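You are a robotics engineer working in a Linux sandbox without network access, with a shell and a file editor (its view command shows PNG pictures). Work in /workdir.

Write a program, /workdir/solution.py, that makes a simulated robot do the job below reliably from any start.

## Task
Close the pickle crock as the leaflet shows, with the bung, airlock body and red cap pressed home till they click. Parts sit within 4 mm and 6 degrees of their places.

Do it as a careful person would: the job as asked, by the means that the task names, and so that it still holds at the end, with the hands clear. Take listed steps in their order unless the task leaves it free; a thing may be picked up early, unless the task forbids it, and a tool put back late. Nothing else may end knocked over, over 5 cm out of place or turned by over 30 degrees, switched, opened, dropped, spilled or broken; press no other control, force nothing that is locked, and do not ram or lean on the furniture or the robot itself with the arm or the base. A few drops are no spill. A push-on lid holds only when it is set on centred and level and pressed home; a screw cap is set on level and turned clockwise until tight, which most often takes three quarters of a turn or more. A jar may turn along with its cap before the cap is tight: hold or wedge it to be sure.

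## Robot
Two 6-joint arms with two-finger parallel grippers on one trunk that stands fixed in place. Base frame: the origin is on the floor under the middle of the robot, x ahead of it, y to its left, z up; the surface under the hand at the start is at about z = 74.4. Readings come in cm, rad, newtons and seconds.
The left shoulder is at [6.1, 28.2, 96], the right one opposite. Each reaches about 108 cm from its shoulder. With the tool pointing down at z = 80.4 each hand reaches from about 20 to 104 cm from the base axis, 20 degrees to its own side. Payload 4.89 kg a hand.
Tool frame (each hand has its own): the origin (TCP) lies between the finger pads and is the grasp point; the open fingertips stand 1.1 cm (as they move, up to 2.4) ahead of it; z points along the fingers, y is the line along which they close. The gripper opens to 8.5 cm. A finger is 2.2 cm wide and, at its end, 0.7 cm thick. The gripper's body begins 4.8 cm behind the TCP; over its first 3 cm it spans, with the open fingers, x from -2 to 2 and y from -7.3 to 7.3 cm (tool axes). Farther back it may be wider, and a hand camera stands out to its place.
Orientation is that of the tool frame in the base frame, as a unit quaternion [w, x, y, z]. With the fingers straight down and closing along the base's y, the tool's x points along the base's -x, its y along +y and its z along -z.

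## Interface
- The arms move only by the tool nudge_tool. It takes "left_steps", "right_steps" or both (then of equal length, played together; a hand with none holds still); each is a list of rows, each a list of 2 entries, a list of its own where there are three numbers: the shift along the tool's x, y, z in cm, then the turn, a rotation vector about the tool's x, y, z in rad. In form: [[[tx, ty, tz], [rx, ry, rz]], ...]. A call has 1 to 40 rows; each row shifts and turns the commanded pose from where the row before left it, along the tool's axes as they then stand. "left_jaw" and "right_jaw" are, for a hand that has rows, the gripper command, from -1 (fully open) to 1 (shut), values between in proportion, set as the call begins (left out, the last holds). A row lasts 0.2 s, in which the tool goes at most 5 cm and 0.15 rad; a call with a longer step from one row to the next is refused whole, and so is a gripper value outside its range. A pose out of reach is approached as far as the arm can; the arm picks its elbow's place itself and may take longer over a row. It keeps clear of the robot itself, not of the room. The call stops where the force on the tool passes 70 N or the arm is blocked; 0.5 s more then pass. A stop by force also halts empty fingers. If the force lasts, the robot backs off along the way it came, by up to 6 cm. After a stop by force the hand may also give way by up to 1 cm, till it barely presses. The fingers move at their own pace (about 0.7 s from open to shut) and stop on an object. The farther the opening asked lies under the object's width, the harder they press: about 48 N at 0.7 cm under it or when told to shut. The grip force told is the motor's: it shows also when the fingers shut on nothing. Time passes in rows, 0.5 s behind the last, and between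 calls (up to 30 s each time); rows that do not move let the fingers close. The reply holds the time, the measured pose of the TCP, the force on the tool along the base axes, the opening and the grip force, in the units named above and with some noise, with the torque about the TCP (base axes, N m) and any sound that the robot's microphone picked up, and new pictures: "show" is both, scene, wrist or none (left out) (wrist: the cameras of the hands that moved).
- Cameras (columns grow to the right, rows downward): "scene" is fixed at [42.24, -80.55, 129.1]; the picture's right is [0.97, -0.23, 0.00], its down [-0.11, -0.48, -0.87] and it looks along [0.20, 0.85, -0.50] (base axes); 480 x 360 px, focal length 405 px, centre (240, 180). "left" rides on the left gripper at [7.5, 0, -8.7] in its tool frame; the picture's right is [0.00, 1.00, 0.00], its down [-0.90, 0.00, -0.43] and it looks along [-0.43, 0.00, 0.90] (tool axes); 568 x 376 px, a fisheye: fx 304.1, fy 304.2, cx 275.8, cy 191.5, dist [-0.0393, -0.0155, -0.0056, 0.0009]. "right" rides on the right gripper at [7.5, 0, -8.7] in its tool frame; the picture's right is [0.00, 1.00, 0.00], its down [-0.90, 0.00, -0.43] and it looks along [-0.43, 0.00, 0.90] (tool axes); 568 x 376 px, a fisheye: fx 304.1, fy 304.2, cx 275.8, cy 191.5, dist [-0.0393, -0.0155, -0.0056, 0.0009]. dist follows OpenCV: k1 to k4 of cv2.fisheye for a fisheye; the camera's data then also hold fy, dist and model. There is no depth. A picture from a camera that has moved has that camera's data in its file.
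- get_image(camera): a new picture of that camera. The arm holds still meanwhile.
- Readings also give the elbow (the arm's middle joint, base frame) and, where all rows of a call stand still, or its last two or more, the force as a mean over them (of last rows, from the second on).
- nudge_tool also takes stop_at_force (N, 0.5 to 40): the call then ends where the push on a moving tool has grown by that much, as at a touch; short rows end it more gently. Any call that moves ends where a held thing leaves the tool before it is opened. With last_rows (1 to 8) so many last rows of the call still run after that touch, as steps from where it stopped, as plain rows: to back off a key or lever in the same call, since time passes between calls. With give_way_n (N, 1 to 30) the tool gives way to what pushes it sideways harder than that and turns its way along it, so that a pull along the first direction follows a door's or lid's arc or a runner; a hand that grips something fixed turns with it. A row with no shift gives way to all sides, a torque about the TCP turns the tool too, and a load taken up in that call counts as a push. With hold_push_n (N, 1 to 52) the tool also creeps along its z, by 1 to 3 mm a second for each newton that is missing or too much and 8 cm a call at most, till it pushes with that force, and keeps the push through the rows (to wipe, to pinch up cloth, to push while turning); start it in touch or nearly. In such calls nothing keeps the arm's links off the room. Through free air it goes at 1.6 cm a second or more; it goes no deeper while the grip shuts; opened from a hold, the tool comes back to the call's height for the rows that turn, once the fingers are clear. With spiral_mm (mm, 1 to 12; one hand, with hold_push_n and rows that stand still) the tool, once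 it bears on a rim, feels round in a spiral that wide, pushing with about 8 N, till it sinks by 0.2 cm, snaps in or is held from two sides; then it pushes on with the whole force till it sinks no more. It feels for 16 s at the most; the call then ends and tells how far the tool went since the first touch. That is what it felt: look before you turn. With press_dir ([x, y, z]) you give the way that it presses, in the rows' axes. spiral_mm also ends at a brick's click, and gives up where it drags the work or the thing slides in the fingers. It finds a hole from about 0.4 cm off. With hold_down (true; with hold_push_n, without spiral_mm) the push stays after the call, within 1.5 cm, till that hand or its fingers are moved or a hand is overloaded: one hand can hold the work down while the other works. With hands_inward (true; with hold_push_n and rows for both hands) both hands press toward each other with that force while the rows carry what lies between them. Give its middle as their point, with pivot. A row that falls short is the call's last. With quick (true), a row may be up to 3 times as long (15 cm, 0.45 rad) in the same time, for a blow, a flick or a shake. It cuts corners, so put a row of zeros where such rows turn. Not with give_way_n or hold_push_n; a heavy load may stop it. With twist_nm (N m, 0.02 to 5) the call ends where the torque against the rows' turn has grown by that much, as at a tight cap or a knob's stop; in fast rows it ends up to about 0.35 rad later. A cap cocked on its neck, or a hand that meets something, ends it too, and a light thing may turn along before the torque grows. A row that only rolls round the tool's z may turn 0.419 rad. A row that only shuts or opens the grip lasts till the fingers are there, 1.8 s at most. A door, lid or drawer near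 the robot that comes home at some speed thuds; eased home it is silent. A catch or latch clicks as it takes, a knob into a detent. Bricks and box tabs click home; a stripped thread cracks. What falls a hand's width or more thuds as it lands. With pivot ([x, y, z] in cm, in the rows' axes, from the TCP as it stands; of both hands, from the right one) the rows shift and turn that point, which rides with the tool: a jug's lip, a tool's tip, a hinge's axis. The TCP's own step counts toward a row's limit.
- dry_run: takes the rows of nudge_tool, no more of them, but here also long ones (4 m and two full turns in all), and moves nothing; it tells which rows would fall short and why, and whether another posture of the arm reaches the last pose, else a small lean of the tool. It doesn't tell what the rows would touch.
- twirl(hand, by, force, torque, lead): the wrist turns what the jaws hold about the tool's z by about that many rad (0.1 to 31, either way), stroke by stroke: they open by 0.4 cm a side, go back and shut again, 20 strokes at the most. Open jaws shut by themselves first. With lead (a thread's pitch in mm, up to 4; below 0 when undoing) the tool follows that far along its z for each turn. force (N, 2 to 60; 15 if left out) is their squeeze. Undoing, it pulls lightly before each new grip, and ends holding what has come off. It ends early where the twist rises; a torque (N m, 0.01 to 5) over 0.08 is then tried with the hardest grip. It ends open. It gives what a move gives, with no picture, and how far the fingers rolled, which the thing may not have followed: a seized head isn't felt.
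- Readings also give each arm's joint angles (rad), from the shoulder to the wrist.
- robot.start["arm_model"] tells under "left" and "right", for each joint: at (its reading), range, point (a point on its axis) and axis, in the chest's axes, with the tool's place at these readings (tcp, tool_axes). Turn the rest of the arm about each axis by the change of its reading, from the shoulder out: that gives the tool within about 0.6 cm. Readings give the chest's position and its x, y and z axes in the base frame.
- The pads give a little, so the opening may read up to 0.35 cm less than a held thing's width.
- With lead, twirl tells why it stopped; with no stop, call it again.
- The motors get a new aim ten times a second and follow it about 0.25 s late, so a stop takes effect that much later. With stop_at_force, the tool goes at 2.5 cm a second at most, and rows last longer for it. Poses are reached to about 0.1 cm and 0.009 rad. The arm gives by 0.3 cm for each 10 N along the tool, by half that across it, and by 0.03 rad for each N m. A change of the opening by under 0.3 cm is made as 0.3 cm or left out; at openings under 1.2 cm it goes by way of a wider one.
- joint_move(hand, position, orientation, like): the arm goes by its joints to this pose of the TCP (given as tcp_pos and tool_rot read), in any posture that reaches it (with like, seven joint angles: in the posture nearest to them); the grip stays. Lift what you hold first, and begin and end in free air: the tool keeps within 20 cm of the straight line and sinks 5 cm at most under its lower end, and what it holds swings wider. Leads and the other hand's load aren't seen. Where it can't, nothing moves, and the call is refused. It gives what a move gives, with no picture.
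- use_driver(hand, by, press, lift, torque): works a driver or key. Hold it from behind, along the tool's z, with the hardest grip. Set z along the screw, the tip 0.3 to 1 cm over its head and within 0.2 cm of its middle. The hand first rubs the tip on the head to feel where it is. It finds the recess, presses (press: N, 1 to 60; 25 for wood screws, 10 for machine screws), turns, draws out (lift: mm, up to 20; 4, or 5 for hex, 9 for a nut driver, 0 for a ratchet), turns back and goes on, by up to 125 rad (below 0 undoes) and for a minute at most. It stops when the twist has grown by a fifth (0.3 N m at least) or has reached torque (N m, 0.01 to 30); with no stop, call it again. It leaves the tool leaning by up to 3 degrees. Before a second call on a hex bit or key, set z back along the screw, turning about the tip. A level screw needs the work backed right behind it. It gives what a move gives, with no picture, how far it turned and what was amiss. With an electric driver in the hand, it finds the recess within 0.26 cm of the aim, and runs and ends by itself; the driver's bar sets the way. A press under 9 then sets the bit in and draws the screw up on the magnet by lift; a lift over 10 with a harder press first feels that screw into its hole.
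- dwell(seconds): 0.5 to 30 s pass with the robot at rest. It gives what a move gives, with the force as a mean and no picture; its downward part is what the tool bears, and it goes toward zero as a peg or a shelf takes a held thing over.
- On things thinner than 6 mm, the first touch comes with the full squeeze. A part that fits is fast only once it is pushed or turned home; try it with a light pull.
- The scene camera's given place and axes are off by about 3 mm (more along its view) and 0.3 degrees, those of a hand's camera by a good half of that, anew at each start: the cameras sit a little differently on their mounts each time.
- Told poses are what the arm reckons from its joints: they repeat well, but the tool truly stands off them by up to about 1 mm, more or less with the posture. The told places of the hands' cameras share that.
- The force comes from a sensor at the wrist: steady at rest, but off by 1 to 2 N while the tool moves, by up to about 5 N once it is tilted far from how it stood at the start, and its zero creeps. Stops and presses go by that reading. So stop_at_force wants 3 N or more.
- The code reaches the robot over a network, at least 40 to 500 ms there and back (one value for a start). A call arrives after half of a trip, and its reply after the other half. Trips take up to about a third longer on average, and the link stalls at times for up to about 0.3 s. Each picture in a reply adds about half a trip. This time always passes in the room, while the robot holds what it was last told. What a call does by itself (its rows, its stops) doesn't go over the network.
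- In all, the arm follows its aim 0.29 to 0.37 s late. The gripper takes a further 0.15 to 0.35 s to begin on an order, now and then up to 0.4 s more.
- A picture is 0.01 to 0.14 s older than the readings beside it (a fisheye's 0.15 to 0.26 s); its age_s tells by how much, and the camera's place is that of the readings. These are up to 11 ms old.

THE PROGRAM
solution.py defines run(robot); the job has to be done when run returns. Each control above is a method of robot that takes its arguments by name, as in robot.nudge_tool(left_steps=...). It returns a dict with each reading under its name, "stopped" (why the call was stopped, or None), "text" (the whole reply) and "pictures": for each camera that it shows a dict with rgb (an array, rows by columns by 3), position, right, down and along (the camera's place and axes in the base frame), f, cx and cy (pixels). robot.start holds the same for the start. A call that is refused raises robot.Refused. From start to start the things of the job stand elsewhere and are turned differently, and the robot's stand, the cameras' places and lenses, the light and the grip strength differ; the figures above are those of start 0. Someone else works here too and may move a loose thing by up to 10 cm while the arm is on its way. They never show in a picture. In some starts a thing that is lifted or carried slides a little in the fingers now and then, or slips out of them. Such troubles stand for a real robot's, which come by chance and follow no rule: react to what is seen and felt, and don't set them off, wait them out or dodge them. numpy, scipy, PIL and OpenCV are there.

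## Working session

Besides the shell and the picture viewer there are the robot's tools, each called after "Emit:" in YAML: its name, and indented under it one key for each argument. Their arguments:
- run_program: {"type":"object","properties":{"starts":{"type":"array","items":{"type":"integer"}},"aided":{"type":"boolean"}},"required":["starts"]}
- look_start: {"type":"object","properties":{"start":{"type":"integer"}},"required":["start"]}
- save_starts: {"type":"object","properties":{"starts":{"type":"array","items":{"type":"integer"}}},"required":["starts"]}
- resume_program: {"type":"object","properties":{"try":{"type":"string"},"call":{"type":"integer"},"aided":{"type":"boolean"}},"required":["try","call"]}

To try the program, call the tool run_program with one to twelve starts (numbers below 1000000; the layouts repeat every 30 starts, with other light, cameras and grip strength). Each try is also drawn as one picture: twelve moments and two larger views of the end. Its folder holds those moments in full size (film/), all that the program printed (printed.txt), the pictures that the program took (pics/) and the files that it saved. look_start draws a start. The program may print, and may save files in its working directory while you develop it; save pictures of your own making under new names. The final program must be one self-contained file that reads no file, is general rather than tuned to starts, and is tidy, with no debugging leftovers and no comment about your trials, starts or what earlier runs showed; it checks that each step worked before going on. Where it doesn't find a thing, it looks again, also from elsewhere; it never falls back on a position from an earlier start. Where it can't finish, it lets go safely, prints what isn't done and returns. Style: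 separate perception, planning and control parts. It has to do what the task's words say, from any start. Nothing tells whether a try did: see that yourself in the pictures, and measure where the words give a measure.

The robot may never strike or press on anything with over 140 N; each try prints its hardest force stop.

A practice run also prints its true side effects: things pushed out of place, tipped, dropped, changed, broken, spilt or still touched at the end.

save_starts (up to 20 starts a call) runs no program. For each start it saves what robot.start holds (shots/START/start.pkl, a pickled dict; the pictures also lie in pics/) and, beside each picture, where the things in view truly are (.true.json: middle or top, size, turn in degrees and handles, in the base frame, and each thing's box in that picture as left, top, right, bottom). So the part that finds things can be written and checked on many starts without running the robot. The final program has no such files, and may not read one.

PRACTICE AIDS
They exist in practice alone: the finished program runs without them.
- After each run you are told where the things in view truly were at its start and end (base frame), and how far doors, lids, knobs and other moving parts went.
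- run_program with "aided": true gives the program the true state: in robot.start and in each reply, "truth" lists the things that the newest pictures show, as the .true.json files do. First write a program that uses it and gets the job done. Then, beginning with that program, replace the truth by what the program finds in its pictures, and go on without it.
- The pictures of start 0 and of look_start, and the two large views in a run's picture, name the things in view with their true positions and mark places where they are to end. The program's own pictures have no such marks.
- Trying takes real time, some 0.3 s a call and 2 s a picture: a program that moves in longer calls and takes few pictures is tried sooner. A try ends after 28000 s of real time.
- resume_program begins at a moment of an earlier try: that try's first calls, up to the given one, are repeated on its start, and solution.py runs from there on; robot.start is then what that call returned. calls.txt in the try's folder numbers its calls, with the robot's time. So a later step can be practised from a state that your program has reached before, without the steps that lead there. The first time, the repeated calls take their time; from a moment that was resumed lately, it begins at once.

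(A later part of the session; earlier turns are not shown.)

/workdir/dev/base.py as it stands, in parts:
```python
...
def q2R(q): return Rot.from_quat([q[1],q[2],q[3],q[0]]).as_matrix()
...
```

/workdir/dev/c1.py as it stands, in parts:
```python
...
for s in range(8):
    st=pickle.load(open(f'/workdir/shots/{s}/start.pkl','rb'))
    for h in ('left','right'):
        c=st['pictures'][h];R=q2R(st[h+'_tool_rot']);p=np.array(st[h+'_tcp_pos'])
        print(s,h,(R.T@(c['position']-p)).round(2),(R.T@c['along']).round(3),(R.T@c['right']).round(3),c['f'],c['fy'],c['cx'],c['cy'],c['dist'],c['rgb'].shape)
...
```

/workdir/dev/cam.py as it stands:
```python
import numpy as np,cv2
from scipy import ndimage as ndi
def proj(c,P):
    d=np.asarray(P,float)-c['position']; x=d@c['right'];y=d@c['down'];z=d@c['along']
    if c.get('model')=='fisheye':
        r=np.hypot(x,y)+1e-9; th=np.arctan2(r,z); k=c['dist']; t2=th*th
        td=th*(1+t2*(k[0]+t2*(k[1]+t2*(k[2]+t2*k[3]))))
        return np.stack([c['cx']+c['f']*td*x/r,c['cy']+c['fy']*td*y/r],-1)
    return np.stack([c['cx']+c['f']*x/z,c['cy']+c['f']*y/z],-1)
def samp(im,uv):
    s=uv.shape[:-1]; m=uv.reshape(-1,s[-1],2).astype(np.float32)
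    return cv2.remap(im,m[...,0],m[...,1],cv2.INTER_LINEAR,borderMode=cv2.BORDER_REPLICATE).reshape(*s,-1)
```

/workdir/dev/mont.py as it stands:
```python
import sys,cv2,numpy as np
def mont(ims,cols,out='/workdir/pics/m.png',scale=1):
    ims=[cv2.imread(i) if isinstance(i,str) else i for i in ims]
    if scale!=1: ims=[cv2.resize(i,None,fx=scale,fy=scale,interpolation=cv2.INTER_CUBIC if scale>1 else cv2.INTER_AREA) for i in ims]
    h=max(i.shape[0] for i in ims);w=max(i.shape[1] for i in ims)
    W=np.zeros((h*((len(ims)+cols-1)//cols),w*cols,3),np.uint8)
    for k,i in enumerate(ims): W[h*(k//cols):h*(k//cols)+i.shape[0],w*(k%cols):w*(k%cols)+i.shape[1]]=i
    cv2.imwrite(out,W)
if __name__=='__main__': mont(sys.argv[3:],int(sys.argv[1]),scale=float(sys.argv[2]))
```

Emit:
run_program:
  starts: [60,61,62,63,65,70,72,73,82,83,84,87]
  aided: true

```text
start 60: the program ran to its end; ended at 12 s after 4 calls; force stops 0; side effects: none; picture: runs/008_start60/film.png
truly, at the start (base frame, cm): pickle crock middle [63.6, 4.4, 81.9], turned 102.0 degrees; brine plate middle [66.0, 39.9, 77.1], turned -27.0 degrees; crock weight middle [46.6, 9.5, 75.4], turned -165.0 degrees; crock weight middle [44.4, 37.7, 75.4], turned 55.0 degrees; crock gasket middle [77.9, 25.5, 75.0], turned -81.0 degrees; crock lid middle [80.6, -10.4, 76.0], turned 19.0 degrees; airlock float middle [91.5, -20.3, 76.2], turned 44.0 degrees; rubber bung middle [76.2, 2.9, 75.8], turned 62.0 degrees; airlock body middle [52.7, -16.5, 76.3], turned -142.0 degrees; airlock cap middle [64.7, -33.0, 75.3], turned 16.0 degrees; airlock holder middle [77.9, -25.9, 75.8], turned -79.0 degrees
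truly, at the end (base frame, cm): pickle crock middle [63.6, 4.4, 81.9], turned 102.0 degrees; brine plate middle [66.0, 39.9, 77.1], turned -27.0 degrees; crock weight middle [46.6, 9.5, 75.4], turned -165.0 degrees; crock weight middle [44.4, 37.7, 75.4], turned 55.0 degrees; crock gasket middle [77.9, 25.5, 75.0], turned -81.0 degrees; crock lid middle [80.6, -10.4, 76.0], turned 19.0 degrees; airlock float middle [91.5, -20.3, 76.2], turned 44.0 degrees; rubber bung middle [76.2, 2.9, 75.8], turned 62.0 degrees; airlock body middle [52.7, -16.5, 76.3], turned -142.0 degrees; airlock cap middle [64.7, -33.0, 75.3], turned 16.0 degrees

start 61: the program ran to its end; ended at 11 s after 4 calls; force stops 0; side effects: none; picture: runs/008_start61/film.png
truly, at the start (base frame, cm): pickle crock middle [82.8, 29.0, 81.3], turned -90.0 degrees; brine plate middle [59.7, 16.4, 76.5], turned 105.0 degrees; crock weight middle [66.3, 63.6, 74.9], turned 137.0 degrees; crock weight middle [48.3, 38.7, 74.9], turned -89.0 degrees; crock gasket middle [74.1, 48.8, 74.5], turned -75.0 degrees; crock lid middle [94.6, 12.2, 75.5], turned -70.0 degrees; airlock float middle [80.4, 5.4, 75.6], turned 178.0 degrees; rubber bung middle [95.1, 39.8, 75.3], turned -57.0 degrees; airlock body middle [72.4, 11.3, 75.8], turned -127.0 degrees; airlock cap middle [68.3, -11.1, 74.7], turned -180.0 degrees
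truly, at the end (base frame, cm): pickle crock middle [82.8, 29.0, 81.3], turned -90.0 degrees; brine plate middle [59.7, 16.4, 76.5], turned 105.0 degrees; crock weight middle [66.3, 63.6, 74.9], turned 137.0 degrees; crock weight middle [48.3, 38.7, 74.9], turned -89.0 degrees; crock gasket middle [74.1, 48.8, 74.5], turned -75.0 degrees; crock lid middle [94.6, 12.2, 75.5], turned -70.0 degrees; airlock float middle [80.4, 5.4, 75.6], turned 178.0 degrees; rubber bung middle [95.1, 39.8, 75.3], turned -57.0 degrees; airlock body middle [72.4, 11.3, 75.8], turned -127.0 degrees; airlock cap middle [68.3, -11.1, 74.7], turned -180.0 degrees

start 62: the program ran to its end; ended at 12 s after 4 calls; force stops 0; side effects: none; picture: runs/008_start62/film.png
truly, at the start (base frame, cm): pickle crock middle [75.6, -3.5, 80.7], turned -83.0 degrees; brine plate middle [59.5, 12.9, 75.9], turned -107.0 degrees; crock weight middle [53.2, 27.0, 74.3], turned 130.0 degrees; crock weight middle [95.1, 14.6, 74.3], turned -88.0 degrees; crock gasket middle [79.2, 21.6, 73.9], turned -120.0 degrees; crock lid middle [75.3, -22.6, 74.9], turned -99.0 degrees; airlock float middle [41.3, -15.9, 75.0], turned 136.0 degrees; rubber bung middle [51.1, 3.9, 74.7], turned 110.0 degrees; airlock body middle [76.4, -34.7, 75.2], turned -6.0 degrees; airlock cap middle [42.1, -33.6, 74.1], turned 19.0 degrees; airlock holder middle [63.4, -33.9, 74.6], turned -99.0 degrees; crock leaflet middle [98.5, -16.6, 86.7], turned -98.0 degrees
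truly, at the end (base frame, cm): pickle crock middle [75.6, -3.5, 80.7], turned -83.0 degrees; brine plate middle [59.5, 12.9, 75.9], turned -107.0 degrees; crock weight middle [53.2, 27.0, 74.3], turned 130.0 degrees; crock weight middle [95.1, 14.6, 74.3], turned -88.0 degrees; crock gasket middle [79.2, 21.6, 73.9], turned -120.0 degrees; crock lid middle [75.3, -22.6, 74.9], turned -99.0 degrees; airlock float middle [41.3, -15.9, 75.0], turned 136.0 degrees; rubber bung middle [51.1, 3.9, 74.7], turned 110.0 degrees; airlock body middle [76.4, -34.7, 75.2], turned -6.0 degrees; airlock cap middle [42.1, -33.6, 74.1], turned 19.0 degrees; airlock holder middle [63.4, -33.9, 74.6], turned -99.0 degrees

start 63: the program ran to its end; ended at 11 s after 4 calls; force stops 0; side effects: none; picture: runs/008_start63/film.png
truly, at the start (base frame, cm): pickle crock middle [67.9, 0.3, 81.5], turned 163.0 degrees; brine plate middle [64.5, 21.0, 76.7], turned -135.0 degrees; crock weight middle [64.3, 35.4, 75.1], turned -16.0 degrees; crock weight middle [87.8, 39.3, 75.1], turned -133.0 degrees; crock gasket middle [84.6, 21.9, 74.7], turned 110.0 degrees; crock lid middle [90.6, -15.7, 75.7], turned -169.0 degrees; airlock float middle [54.0, -25.7, 75.8], turned -63.0 degrees; rubber bung middle [90.1, -27.1, 75.5], turned 69.0 degrees; airlock body middle [87.0, 3.9, 76.0], turned -160.0 degrees; airlock cap middle [51.3, -9.8, 74.9], turned 6.0 degrees; airlock holder middle [80.5, -28.8, 75.4], turned -88.0 degrees
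truly, at the end (base frame, cm): pickle crock middle [67.9, 0.3, 81.5], turned 163.0 degrees; brine plate middle [64.5, 21.0, 76.7], turned -135.0 degrees; crock weight middle [64.3, 35.4, 75.1], turned -16.0 degrees; crock weight middle [87.8, 39.3, 75.1], turned -133.0 degrees; crock gasket middle [84.6, 21.9, 74.7], turned 110.0 degrees; crock lid middle [90.6, -15.7, 75.7], turned -169.0 degrees; airlock float middle [54.0, -25.7, 75.8], turned -63.0 degrees; rubber bung middle [90.1, -27.1, 75.5], turned 69.0 degrees; airlock body middle [87.0, 3.9, 76.0], turned -160.0 degrees; airlock cap middle [51.3, -9.8, 74.9], turned 6.0 degrees

start 65: the program ran to its end; ended at 12 s after 4 calls; force stops 0; side effects: none; picture: runs/008_start65/film.png
truly, at the start (base frame, cm): pickle crock middle [66.2, -10.8, 81.2], turned 107.0 degrees; brine plate middle [67.1, 14.9, 76.4], turned -49.0 degrees; crock weight middle [58.0, 27.8, 74.8], turned 64.0 degrees; crock weight middle [70.0, 43.8, 74.8], turned 165.0 degrees; crock gasket middle [85.7, 27.6, 74.4], turned 25.0 degrees; crock lid middle [89.9, -15.3, 75.4], turned -79.0 degrees; airlock float middle [79.9, 14.0, 75.5], turned 107.0 degrees; rubber bung middle [62.0, -23.9, 75.2], turned 102.0 degrees; airlock body middle [92.7, -30.5, 75.7], turned 62.0 degrees; airlock cap middle [68.7, -42.8, 74.6], turned 116.0 degrees; airlock holder middle [82.1, -29.0, 75.1], turned -84.0 degrees
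truly, at the end (base frame, cm): pickle crock middle [66.2, -10.8, 81.2], turned 107.0 degrees; brine plate middle [67.1, 14.9, 76.4], turned -49.0 degrees; crock weight middle [58.0, 27.8, 74.8], turned 64.0 degrees; crock weight middle [70.0, 43.8, 74.8], turned 165.0 degrees; crock gasket middle [85.7, 27.6, 74.4], turned 25.0 degrees; crock lid middle [89.9, -15.3, 75.4], turned -79.0 degrees; airlock float middle [79.9, 14.0, 75.5], turned 107.0 degrees; rubber bung middle [62.0, -23.9, 75.2], turned 102.0 degrees; airlock body middle [92.7, -30.5, 75.7], turned 62.0 degrees; airlock cap middle [68.7, -42.8, 74.6], turned 116.0 degrees

start 70: the program ran to its end; ended at 10 s after 4 calls; force stops 0; side effects: none; picture: runs/008_start70/film.png
truly, at the start (base frame, cm): pickle crock middle [63.0, 14.2, 81.7], turned 108.0 degrees; brine plate middle [71.3, 33.1, 76.9], turned 92.0 degrees; crock weight middle [76.7, 49.5, 75.2], turned 62.0 degrees; crock weight middle [52.3, 42.5, 75.2], turned 161.0 degrees; crock gasket middle [87.0, 36.3, 74.8], turned -80.0 degrees; crock lid middle [85.8, 17.5, 75.8], turned 177.0 degrees; airlock float middle [72.1, 4.3, 76.0], turned 36.0 degrees; rubber bung middle [87.7, 0.5, 75.6], turned 18.0 degrees; airlock body middle [82.4, -23.9, 76.2], turned -164.0 degrees; airlock cap middle [100.7, -0.9, 75.1], turned -72.0 degrees; airlock holder middle [87.4, -13.6, 75.6], turned -78.0 degrees
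truly, at the end (base frame, cm): pickle crock middle [63.0, 14.2, 81.7], turned 108.0 degrees; brine plate middle [71.3, 33.1, 76.9], turned 92.0 degrees; crock weight middle [76.7, 49.5, 75.2], turned 62.0 degrees; crock weight middle [52.3, 42.5, 75.2], turned 161.0 degrees; crock gasket middle [87.0, 36.3, 74.8], turned -80.0 degrees; crock lid middle [85.8, 17.5, 75.8], turned 177.0 degrees; airlock float middle [72.1, 4.3, 76.0], turned 36.0 degrees; rubber bung middle [87.7, 0.5, 75.6], turned 18.0 degrees; airlock body middle [82.4, -23.9, 76.2], turned -164.0 degrees; airlock cap middle [100.7, -0.9, 75.1], turned -72.0 degrees

start 72: the program ran to its end; ended at 12 s after 4 calls; force stops 0; side effects: none; picture: runs/008_start72/film.png
truly, at the start (base frame, cm): pickle crock middle [83.5, -18.2, 81.4], turned 78.0 degrees; brine plate middle [51.9, 11.3, 76.6], turned 36.0 degrees; crock weight middle [78.4, 18.7, 75.0], turned 166.0 degrees; crock weight middle [94.9, 13.8, 75.0], turned -125.0 degrees; crock gasket middle [78.9, 1.8, 74.6], turned -81.0 degrees; crock lid middle [81.5, -35.1, 75.6], turned -106.0 degrees; airlock float middle [70.5, -22.5, 75.7], turned -68.0 degrees; rubber bung middle [56.2, -25.8, 75.4], turned -177.0 degrees; airlock body middle [70.3, -12.2, 75.9], turned -45.0 degrees; airlock cap middle [44.2, -37.1, 74.8], turned 156.0 degrees; airlock holder middle [66.7, -44.3, 75.3], turned -105.0 degrees
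truly, at the end (base frame, cm): pickle crock middle [83.5, -18.2, 81.4], turned 78.0 degrees; brine plate middle [51.9, 11.3, 76.6], turned 36.0 degrees; crock weight middle [78.4, 18.7, 75.0], turned 166.0 degrees; crock weight middle [94.9, 13.8, 75.0], turned -125.0 degrees; crock gasket middle [78.9, 1.8, 74.6], turned -81.0 degrees; crock lid middle [81.5, -35.1, 75.6], turned -106.0 degrees; airlock float middle [70.5, -22.5, 75.7], turned -68.0 degrees; rubber bung middle [56.2, -25.8, 75.4], turned -177.0 degrees; airlock body middle [70.3, -12.2, 75.9], turned -45.0 degrees; airlock cap middle [44.2, -37.1, 74.8], turned 156.0 degrees; airlock holder middle [66.7, -44.3, 75.3], turned -105.0 degrees

start 73: the program ran to its end; ended at 13 s after 4 calls; force stops 0; side effects: none; picture: runs/008_start73/film.png
truly, at the start (base frame, cm): pickle crock middle [55.3, 5.0, 82.2], turned -25.0 degrees; brine plate middle [64.7, 25.3, 77.4], turned -172.0 degrees; crock weight middle [72.3, 8.1, 75.8], turned 2.0 degrees; crock weight middle [94.9, 34.8, 75.8], turned 28.0 degrees; crock gasket middle [84.9, 19.7, 75.4], turned 164.0 degrees; crock lid middle [84.7, -0.1, 76.4], turned 150.0 degrees; airlock float middle [58.0, -32.1, 76.5], turned -130.0 degrees; rubber bung middle [58.9, -22.7, 76.2], turned 44.0 degrees; airlock body middle [59.9, -14.5, 76.7], turned -52.0 degrees; airlock cap middle [80.6, -17.1, 75.6], turned -27.0 degrees; airlock holder middle [66.8, -25.0, 76.1], turned -102.0 degrees
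truly, at the end (base frame, cm): pickle crock middle [55.3, 5.0, 82.2], turned -25.0 degrees; brine plate middle [64.7, 25.3, 77.4], turned -172.0 degrees; crock weight middle [72.3, 8.1, 75.8], turned 2.0 degrees; crock weight middle [94.9, 34.8, 75.8], turned 28.0 degrees; crock gasket middle [84.9, 19.7, 75.4], turned 164.0 degrees; crock lid middle [84.7, -0.1, 76.4], turned 150.0 degrees; airlock float middle [58.0, -32.1, 76.5], turned -130.0 degrees; rubber bung middle [58.9, -22.7, 76.2], turned 44.0 degrees; airlock body middle [59.9, -14.5, 76.7], turned -52.0 degrees; airlock cap middle [80.6, -17.1, 75.6], turned -27.0 degrees; airlock holder middle [66.8, -25.0, 76.1], turned -102.0 degrees

start 82: the program ran to its end; ended at 12 s after 4 calls; force stops 0; side effects: none; picture: runs/008_start82/film.png
truly, at the start (base frame, cm): pickle crock middle [64.1, 12.2, 82.1], turned -99.0 degrees; brine plate middle [52.5, 28.2, 77.3], turned 100.0 degrees; crock weight middle [84.1, 52.6, 75.6], turned -25.0 degrees; crock weight middle [71.6, 49.9, 75.6], turned 76.0 degrees; crock gasket middle [82.9, 35.4, 75.2], turned 1.0 degrees; crock lid middle [91.4, 13.2, 76.2], turned -64.0 degrees; airlock float middle [69.9, 27.5, 76.4], turned -107.0 degrees; rubber bung middle [96.2, -2.0, 76.0], turned -2.0 degrees; airlock body middle [79.1, 3.6, 76.6], turned -172.0 degrees; airlock cap middle [55.1, -6.9, 75.5], turned -18.0 degrees; airlock holder middle [83.6, -4.9, 76.0], turned -77.0 degrees
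truly, at the end (base frame, cm): pickle crock middle [64.1, 12.2, 82.1], turned -99.0 degrees; brine plate middle [52.5, 28.2, 77.3], turned 100.0 degrees; crock weight middle [84.1, 52.6, 75.6], turned -25.0 degrees; crock weight middle [71.6, 49.9, 75.6], turned 76.0 degrees; crock gasket middle [82.9, 35.4, 75.2], turned 1.0 degrees; crock lid middle [91.4, 13.2, 76.2], turned -64.0 degrees; airlock float middle [69.9, 27.5, 76.4], turned -107.0 degrees; rubber bung middle [96.2, -2.0, 76.0], turned -2.0 degrees; airlock body middle [79.1, 3.6, 76.6], turned -172.0 degrees; airlock cap middle [55.1, -6.9, 75.5], turned -18.0 degrees

start 83: the program ran to its end; ended at 10 s after 4 calls; force stops 0; side effects: none; picture: runs/008_start83/film.png
truly, at the start (base frame, cm): pickle crock middle [79.5, -4.1, 80.3], turned 78.0 degrees; brine plate middle [60.3, 15.6, 75.5], turned -97.0 degrees; crock weight middle [49.2, 4.5, 73.9], turned 20.0 degrees; crock weight middle [89.7, 28.7, 73.9], turned -120.0 degrees; crock gasket middle [86.3, 15.0, 73.5], turned -77.0 degrees; crock lid middle [82.4, -25.9, 74.5], turned -104.0 degrees; airlock float middle [57.7, -9.7, 74.6], turned 127.0 degrees; rubber bung middle [64.0, -5.1, 74.3], turned -98.0 degrees; airlock body middle [70.2, -23.4, 74.8], turned 47.0 degrees; airlock cap middle [56.1, -33.3, 73.7], turned 53.0 degrees; airlock holder middle [68.5, -33.5, 74.2], turned -101.0 degrees
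truly, at the end (base frame, cm): pickle crock middle [79.5, -4.1, 80.3], turned 78.0 degrees; brine plate middle [60.3, 15.6, 75.5], turned -97.0 degrees; crock weight middle [49.2, 4.5, 73.9], turned 20.0 degrees; crock weight middle [89.7, 28.7, 73.9], turned -120.0 degrees; crock gasket middle [86.3, 15.0, 73.5], turned -77.0 degrees; crock lid middle [82.4, -25.9, 74.5], turned -104.0 degrees; airlock float middle [57.7, -9.7, 74.6], turned 127.0 degrees; rubber bung middle [64.0, -5.1, 74.3], turned -98.0 degrees; airlock body middle [70.2, -23.4, 74.8], turned 47.0 degrees; airlock cap middle [56.1, -33.3, 73.7], turned 53.0 degrees; airlock holder middle [68.5, -33.5, 74.2], turned -101.0 degrees

start 84: the program ran to its end; ended at 12 s after 4 calls; force stops 0; side effects: none; picture: runs/008_start84/film.png
truly, at the start (base frame, cm): pickle crock middle [83.5, 10.7, 81.7], turned 7.0 degrees; brine plate middle [72.1, 30.4, 76.9], turned -78.0 degrees; crock weight middle [77.0, 49.3, 75.3], turned 163.0 degrees; crock weight middle [93.2, 46.9, 75.3], turned -124.0 degrees; crock gasket middle [88.9, 32.1, 74.9], turned -77.0 degrees; crock lid middle [97.1, -4.5, 75.9], turned -172.0 degrees; airlock float middle [83.5, -3.6, 76.0], turned -54.0 degrees; rubber bung middle [102.8, 11.2, 75.7], turned -156.0 degrees; airlock body middle [64.4, 15.5, 76.2], turned 76.0 degrees; airlock cap middle [76.1, -9.4, 75.1], turned -126.0 degrees
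truly, at the end (base frame, cm): pickle crock middle [83.5, 10.7, 81.7], turned 7.0 degrees; brine plate middle [72.1, 30.4, 76.9], turned -78.0 degrees; crock weight middle [77.0, 49.3, 75.3], turned 163.0 degrees; crock weight middle [93.2, 46.9, 75.3], turned -124.0 degrees; crock gasket middle [88.9, 32.1, 74.9], turned -77.0 degrees; crock lid middle [97.1, -4.5, 75.9], turned -172.0 degrees; airlock float middle [83.5, -3.6, 76.0], turned -54.0 degrees; rubber bung middle [102.8, 11.2, 75.7], turned -156.0 degrees; airlock body middle [64.4, 15.5, 76.2], turned 76.0 degrees; airlock cap middle [76.1, -9.4, 75.1], turned -126.0 degrees

start 87: the program ran to its end; ended at 12 s after 4 calls; force stops 0; side effects: none; picture: runs/008_start87/film.png
truly, at the start (base frame, cm): pickle crock middle [84.4, 11.2, 81.5], turned 83.0 degrees; brine plate middle [61.1, 10.4, 76.7], turned -110.0 degrees; crock weight middle [81.3, 49.9, 75.1], turned 142.0 degrees; crock weight middle [63.6, 46.4, 75.1], turned -15.0 degrees; crock gasket middle [77.4, 31.9, 74.7], turned -108.0 degrees; crock lid middle [91.0, -6.9, 75.7], turned -82.0 degrees; airlock float middle [71.9, 1.1, 75.8], turned -111.0 degrees; rubber bung middle [94.3, -18.9, 75.5], turned 23.0 degrees; airlock body middle [75.6, -12.6, 76.0], turned 160.0 degrees; airlock cap middle [51.5, -8.3, 74.9], turned -131.0 degrees
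truly, at the end (base frame, cm): pickle crock middle [84.4, 11.2, 81.5], turned 83.0 degrees; brine plate middle [61.1, 10.4, 76.7], turned -110.0 degrees; crock weight middle [81.3, 49.9, 75.1], turned 142.0 degrees; crock weight middle [63.6, 46.4, 75.1], turned -15.0 degrees; crock gasket middle [77.4, 31.9, 74.7], turned -108.0 degrees; crock lid middle [91.0, -6.9, 75.7], turned -82.0 degrees; airlock float middle [71.9, 1.1, 75.8], turned -111.0 degrees; rubber bung middle [94.3, -18.9, 75.5], turned 23.0 degrees; airlock body middle [75.6, -12.6, 76.0], turned 160.0 degrees; airlock cap middle [51.5, -8.3, 74.9], turned -131.0 degrees
```

```bash
cd /workdir; cat > dev/o1.py <<'E'
from cam import *
from base import *
from mont import mont
import glob
ims=[]
for d in sorted(glob.glob('/workdir/runs/*'))[-12:]:
    v=pickle.load(open(d+'/views.pkl','rb')); z0=[t for t in v[0]['truth'] if t['name']=='pickle crock'][0]['foot_top_z'][0]
    y,x=np.meshgrid(np.arange(80,-75,-.25),np.arange(125,25,-.25)); P=np.stack([x,y,x*0+z0+1.7],-1); S=[]
    for r in v:
        for h in('left','right'):
            c=r['pictures'][h]; uv=proj(c,P); im=samp(c['rgb'],uv).astype(float)
            ok=(uv[...,0]>0)&(uv[...,0]<568)&(uv[...,1]>0)&(uv[...,1]<360)&(np.hypot(uv[...,0]-276,uv[...,1]-191)<290)&((uv[...,1]<228)|(abs(uv[...,0]-276)<90))
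            im[~ok]=np.nan; S.append(im)
    ims.append(np.nan_to_num(np.nanmedian(S,0)).astype(np.uint8)[...,::-1])
    print(d,[(t['centre'],t['yaw']) for r in v for t in r['truth'] if 'leaf' in t['name']][:1])
mont(ims[:9],3)
E
python3 dev/o1.py 2>/dev/null
```

```text
/workdir/runs/008_start60 [([98.8, 21.1, 87.8], -78.0)]
/workdir/runs/008_start61 []
/workdir/runs/008_start62 [([98.5, -16.6, 86.7], -98.0)]
/workdir/runs/008_start63 []
/workdir/runs/008_start65 [([108.6, 12.8, 87.2], -84.0)]
/workdir/runs/008_start70 []
/workdir/runs/008_start72 [([106.8, -18.5, 87.4], -103.0)]
/workdir/runs/008_start73 [([104.6, -0.2, 88.2], -102.0)]
/workdir/runs/008_start82 []
/workdir/runs/008_start83 [([106.4, -8.1, 86.3], -97.0)]
/workdir/runs/008_start84 []
/workdir/runs/008_start87 []
```

View /workdir/pics/m.png

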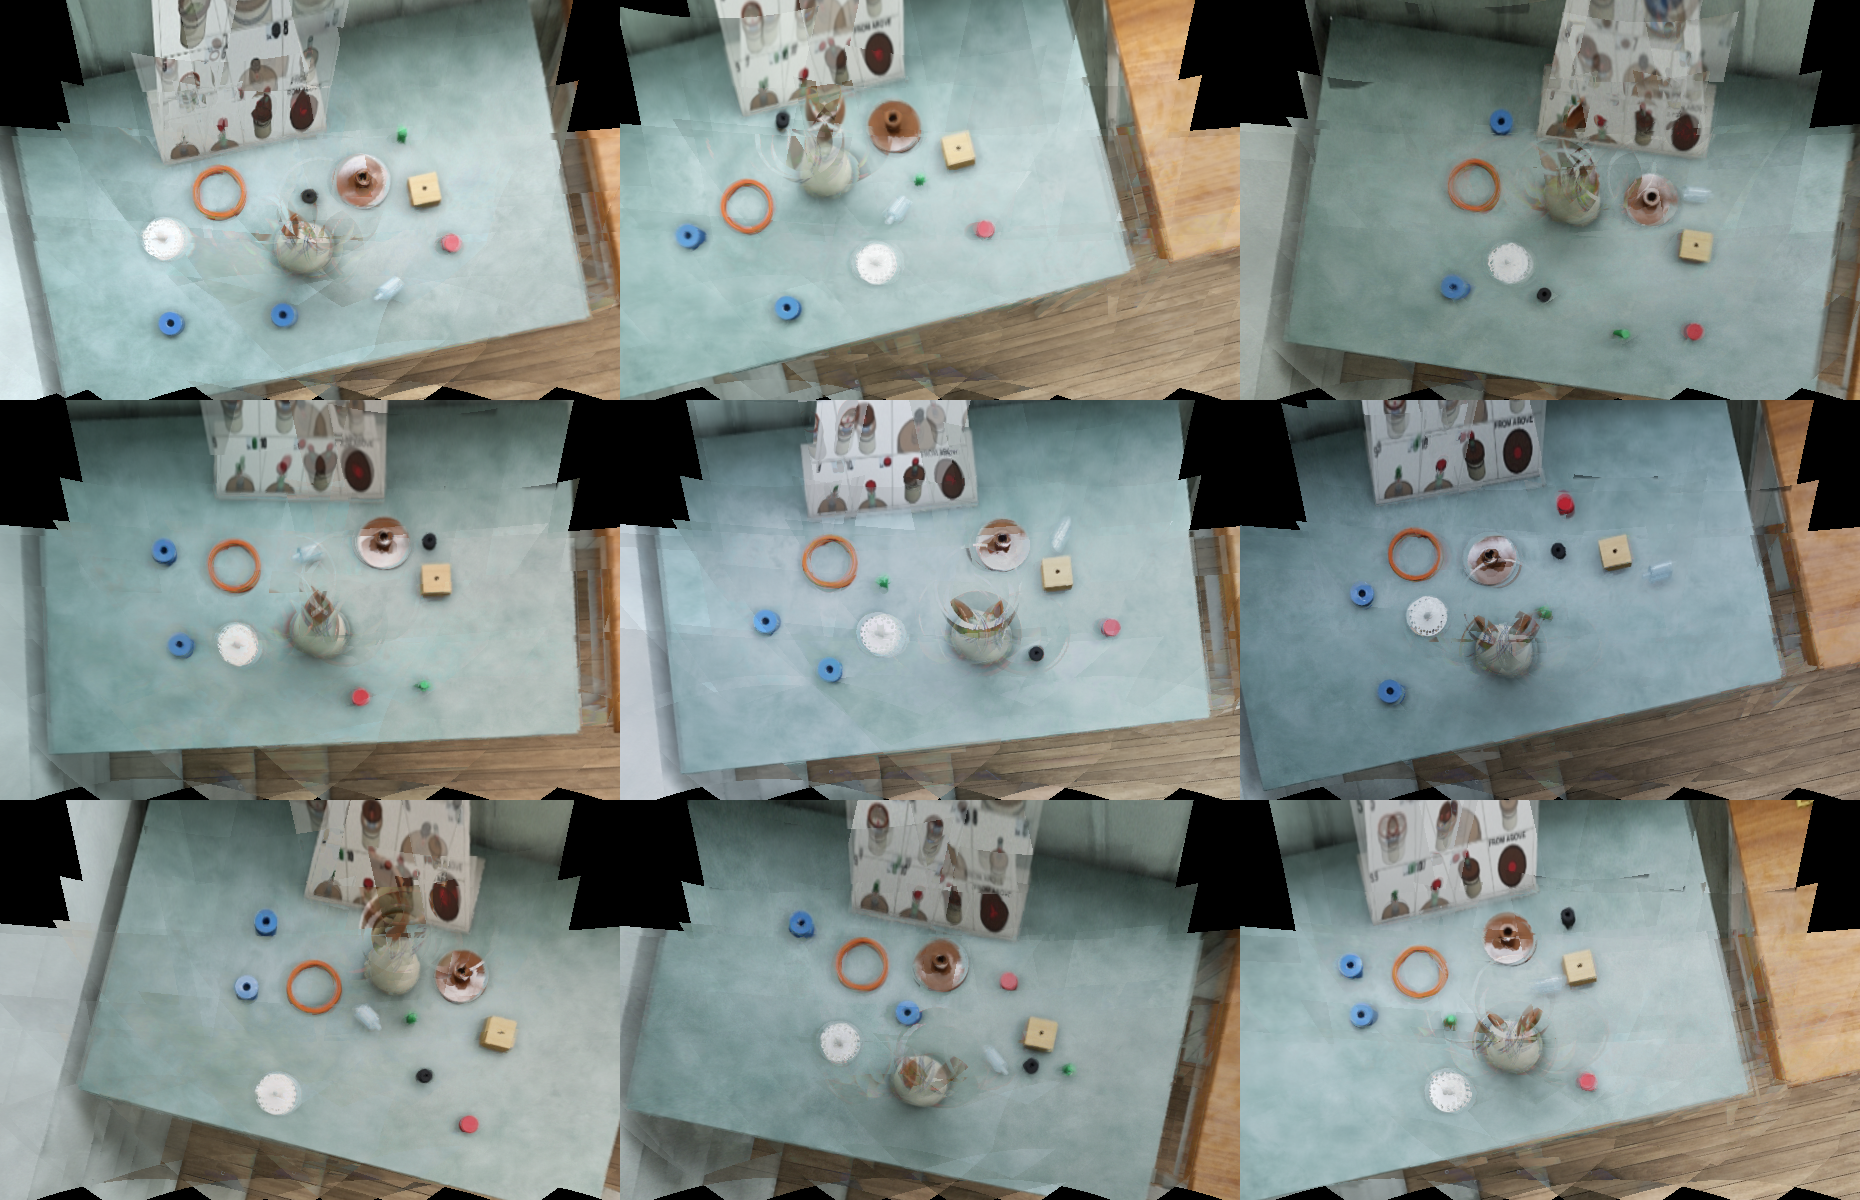

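```bash
cd /workdir; mkdir -p src; cat > src/a_head.py <<'E'
"""Close the pickle crock: plate, two weights, gasket, lid, bung, airlock body, float, cap.

Lengths are in cm, angles in rad, forces in N, all in the robot's base frame unless noted.
The file has five parts: the model of the parts, perception, planning, control and the job.
"""
from dataclasses import dataclass, replace
from functools import cached_property

import cv2
import numpy as np
from scipy import ndimage
from scipy.spatial.transform import Rotation

# ======================================================================================
# Model: geometry helpers, the gripper and the parts
# ======================================================================================

X, Y, UP = np.eye(3)
SIDES = {"left": 1, "right": -1}
TOOL_DOWN = np.diag([-1.0, 1.0, -1.0])
FULL_OPENING = 8.5
PAD_HALF_WIDTH = 1.1
TABLE_GUESS = 74.4
CAMERA_MOUNT = np.array([7.5, 0.0, -8.7])
CAMERA_PITCH = 0.4443
CAMERA_AXES = np.array([[0.0, 1.0, 0.0],
                        [-np.cos(CAMERA_PITCH), 0.0, -np.sin(CAMERA_PITCH)],
                        [-np.sin(CAMERA_PITCH), 0.0, np.cos(CAMERA_PITCH)]])


def norm(v):
    return np.linalg.norm(v, axis=-1)


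def unit(v):
    return v / (norm(v)[..., None] + 1e-12)


def turn(rotvec):
    return Rotation.from_rotvec(rotvec).as_matrix()


def rotvec(matrix):
    return Rotation.from_matrix(matrix).as_rotvec()


def angle_between(a, b):
    return float(np.arctan2(norm(np.cross(a, b)), a @ b))


def heading(yaw):
    return np.array([np.cos(yaw), np.sin(yaw), 0.0])


def at_height(point, z):
    return np.array([point[0], point[1], z])


def fingertip(opening):
    """How far the fingertips stand ahead of the TCP; they swing on links 5.7 cm long."""
    return np.sqrt(5.7 ** 2 - (opening / 2 - 0.65) ** 2) - 3.3


@dataclass(frozen=True, eq=False)
class Pose:
    """A frame: origin p and axes in the columns of R."""
    p: np.ndarray
    R: np.ndarray

    def outward(self, points):
        return points @ self.R.T + self.p

    def inward(self, points):
        return (points - self.p) @ self.R

    def shifted(self, shift):
        return Pose(self.p + shift, self.R)
E
cat > dev/c3.py <<'E'
import sys,glob,pickle
exec(open('/workdir/src/a_head.py').read())
from cam import proj,samp
from base import q2R
from scipy.optimize import least_squares
D=[]
for s in range(40):
    st=pickle.load(open(f'/workdir/shots/{s}/start.pkl','rb')); D.append(st)
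for d in sorted(glob.glob('/workdir/runs/008*')): D.append(pickle.load(open(d+'/views.pkl','rb'))[0])
for h in SIDES:
    A=[];P=[]
    for st in D:
        c=st['pictures'][h];R=q2R(st[h+'_tool_rot']);A.append(rotvec(CAMERA_AXES.T@np.array([c['right'],c['down'],c['along']])@R));P.append((c['position']-st[h+'_tcp_pos'])@R)
    print(h,np.mean(A,0).round(4),np.std(A,0).round(4),np.mean(P,0).round(3),np.std(P,0).round(3))
def edges(m):
    tipz,yi,th,hw=m; P=[];T=[];I=[]
    for s in(1,-1):
        for k,(a,b,n) in enumerate((([hw,yi,tipz],[hw,yi+th,tipz],5),([hw,yi+th,tipz],[hw,yi+th,tipz-.6],4),([hw,yi,tipz],[-hw,yi,tipz],12),([-hw,yi,tipz],[-hw,yi,tipz-3.3],12),([hw,yi,tipz],[hw,yi,tipz-3],12))):
            a=np.array(a)*[1,s,1];b=np.array(b)*[1,s,1];t=np.linspace(.2,.8,n)[:,None]
            P.append(a+t*(b-a));T.append(np.tile(unit(b-a),(n,1)));I+=[k+(5 if s<0 else 0)]*n
    return np.concatenate(P),np.concatenate(T),np.array(I)
pics=[(h,st['pictures'][h]) for st in D for h in SIDES]
def camera(c,t,r=np.zeros(3)):
    A=CAMERA_AXES@turn(r).T
    return dict(c,position=CAMERA_MOUNT+t,right=A[0],down=A[1],along=A[2])
m=np.array([.8,4.28,.65,1.1]);ts=np.zeros((len(pics),3))
for it,rg in enumerate((9,6,3,3,3)):
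    P,T,I=edges(m);H=np.zeros((4,4));g=np.zeros(4);RES=[];keep=[]
    for k,(h,c) in enumerate(pics):
        cc=camera(c,ts[k]);uv=proj(cc,P)-.5;t=unit(proj(cc,P+.01*T)-.5-uv);n=t[:,::-1]*[1,-1]
        o=np.arange(-rg,rg+.01,.25);im=cv2.GaussianBlur(c['rgb'].astype(np.float32),(0,0),.8)
        pr=samp(im,uv[:,None]+o[None,:,None]*n[:,None]);gr=ndimage.gaussian_filter1d(norm(np.gradient(pr,axis=1)),2,axis=1)
        r=o[gr.argmax(1)]
        J=np.stack([((proj(camera(c,ts[k]+.01*e),P)-.5-uv)*n).sum(1)/.01 for e in np.eye(3)],1)
        M=np.stack([((proj(cc,edges(m+.01*e)[0])-.5-uv)*n).sum(1)/.01 for e in np.eye(4)],1)
        w=np.ones(len(r))
        for _ in range(8):
            A=J.T*w@J+np.eye(3)*10;b=J.T*w@r-10*ts[k];d=np.linalg.solve(A,b);w=1/(1+((r-J@d)/.5)**2)
        B=J.T*w@M;H+=M.T*w@M-B.T@np.linalg.solve(A,B);g+=M.T*w@r-B.T@np.linalg.solve(A,b);keep.append((A,b,B));RES.append(r-J@d)
    dm=np.linalg.solve(H,g) if it else np.zeros(4);m+=dm
    for k,(A,b,B) in enumerate(keep): ts[k]+=np.linalg.solve(A,b-B@dm)
    RES=np.array(RES);print(m.round(3),ts[::2].mean(0).round(3),ts[1::2].mean(0).round(3),ts[::2].std(0).round(3),ts[1::2].std(0).round(3),[round(float(np.median(RES[:,I==i])),2) for i in range(10)],np.median(abs(RES)).round(2))
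print(ts[:8].round(2))
E
cd dev; python3 c3.py
```

```text
left [-0.0001  0.0005  0.0001] [0.001  0.0008 0.0011] [ 7.409  0.028 -8.643] [0.015 0.016 0.017]
right [0.0001 0.0004 0.    ] [0.001  0.0011 0.0013] [ 7.659  0.072 -8.795] [0.015 0.016 0.016]
[0.8  4.28 0.65 1.1 ] [-0.022 -0.01  -0.325] [-0.011  0.034 -0.325] [0.145 0.093 0.185] [0.127 0.081 0.15 ] [-4.64, -0.1, -0.11, -0.04, 3.39, 4.66, 0.18, 0.06, 0.06, -3.27] 0.37
[1.346 4.305 0.573 1.151] [-0.013 -0.013  0.131] [-0.012  0.033  0.14 ] [0.151 0.096 0.21 ] [0.13  0.085 0.16 ] [-4.78, -0.69, -0.1, 0.0, 3.31, 4.79, 0.83, 0.04, 0.02, -3.21] 0.33
[1.087 4.272 0.511 1.175] [-0.114 -0.013 -0.049] [-0.109  0.034 -0.038] [0.148 0.095 0.209] [0.127 0.084 0.161] [-0.76, -2.01, -0.01, -0.26, 1.65, 0.93, 2.16, 0.0, 0.34, -1.42] 0.53
[0.97  4.179 0.472 1.172] [-0.292 -0.013  0.046] [-0.292  0.032  0.055] [0.144 0.092 0.205] [0.126 0.082 0.156] [-0.7, -2.34, -0.06, -0.38, 0.37, 0.45, 2.15, -0.02, 0.4, -0.27] 0.34
[1.337 4.361 0.478 1.227] [ 0.023 -0.014 -0.01 ] [ 0.023  0.033 -0.   ] [0.151 0.096 0.212] [0.131 0.085 0.163] [-0.13, -1.97, 0.0, -0.05, 0.13, -0.04, 1.93, -0.04, 0.04, -0.03] 0.2
[[ 0.1  -0.1  -0.01]
 [ 0.07  0.2   0.1 ]
 [ 0.16 -0.01 -0.05]
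 [-0.   -0.06 -0.04]
 [-0.12  0.02  0.14]
 [-0.2  -0.08  0.1 ]
 [ 0.07 -0.05 -0.02]
 [ 0.04  0.06  0.01]]
```

```bash
cd /workdir/dev; cat >> c3.py <<'E'
y,z=np.meshgrid(np.arange(2,8.5,1/120),np.arange(2,-5,-1/120));S=[]
for k,(h,c) in enumerate(pics):
    for s in (1,-1): S.append(samp(c['rgb'],proj(camera(c,ts[k]),np.stack([y*0+1.1,y*s,z],-1))-.5)[...,1])
im=cv2.cvtColor((255*(np.mean(S,0)/180).clip(0,1)**.5).astype(np.uint8),cv2.COLOR_GRAY2BGR)
for a in np.arange(2,8.5,.5):
    for b in np.arange(2,-5,-.5): cv2.circle(im,(int((a-2)*120),int((2-b)*120)),2 if a%1==0 and b%1==0 else 1,(0,0,255) if b==0 or a==4 else (0,255,255),-1)
P=edges([1.1,4.27,.65,1.1])[0];P=CAMERA_MOUNT+(P-CAMERA_MOUNT)*(6.4/(7.5-P[:,:1]))
for p in P: cv2.circle(im,(int((p[1]-2)*120),int((2-p[2])*120)),2,(0,255,0),-1)
cv2.imwrite('/workdir/pics/m.png',im)
E
python3 c3.py >/dev/null
```

```text
(no output)
```

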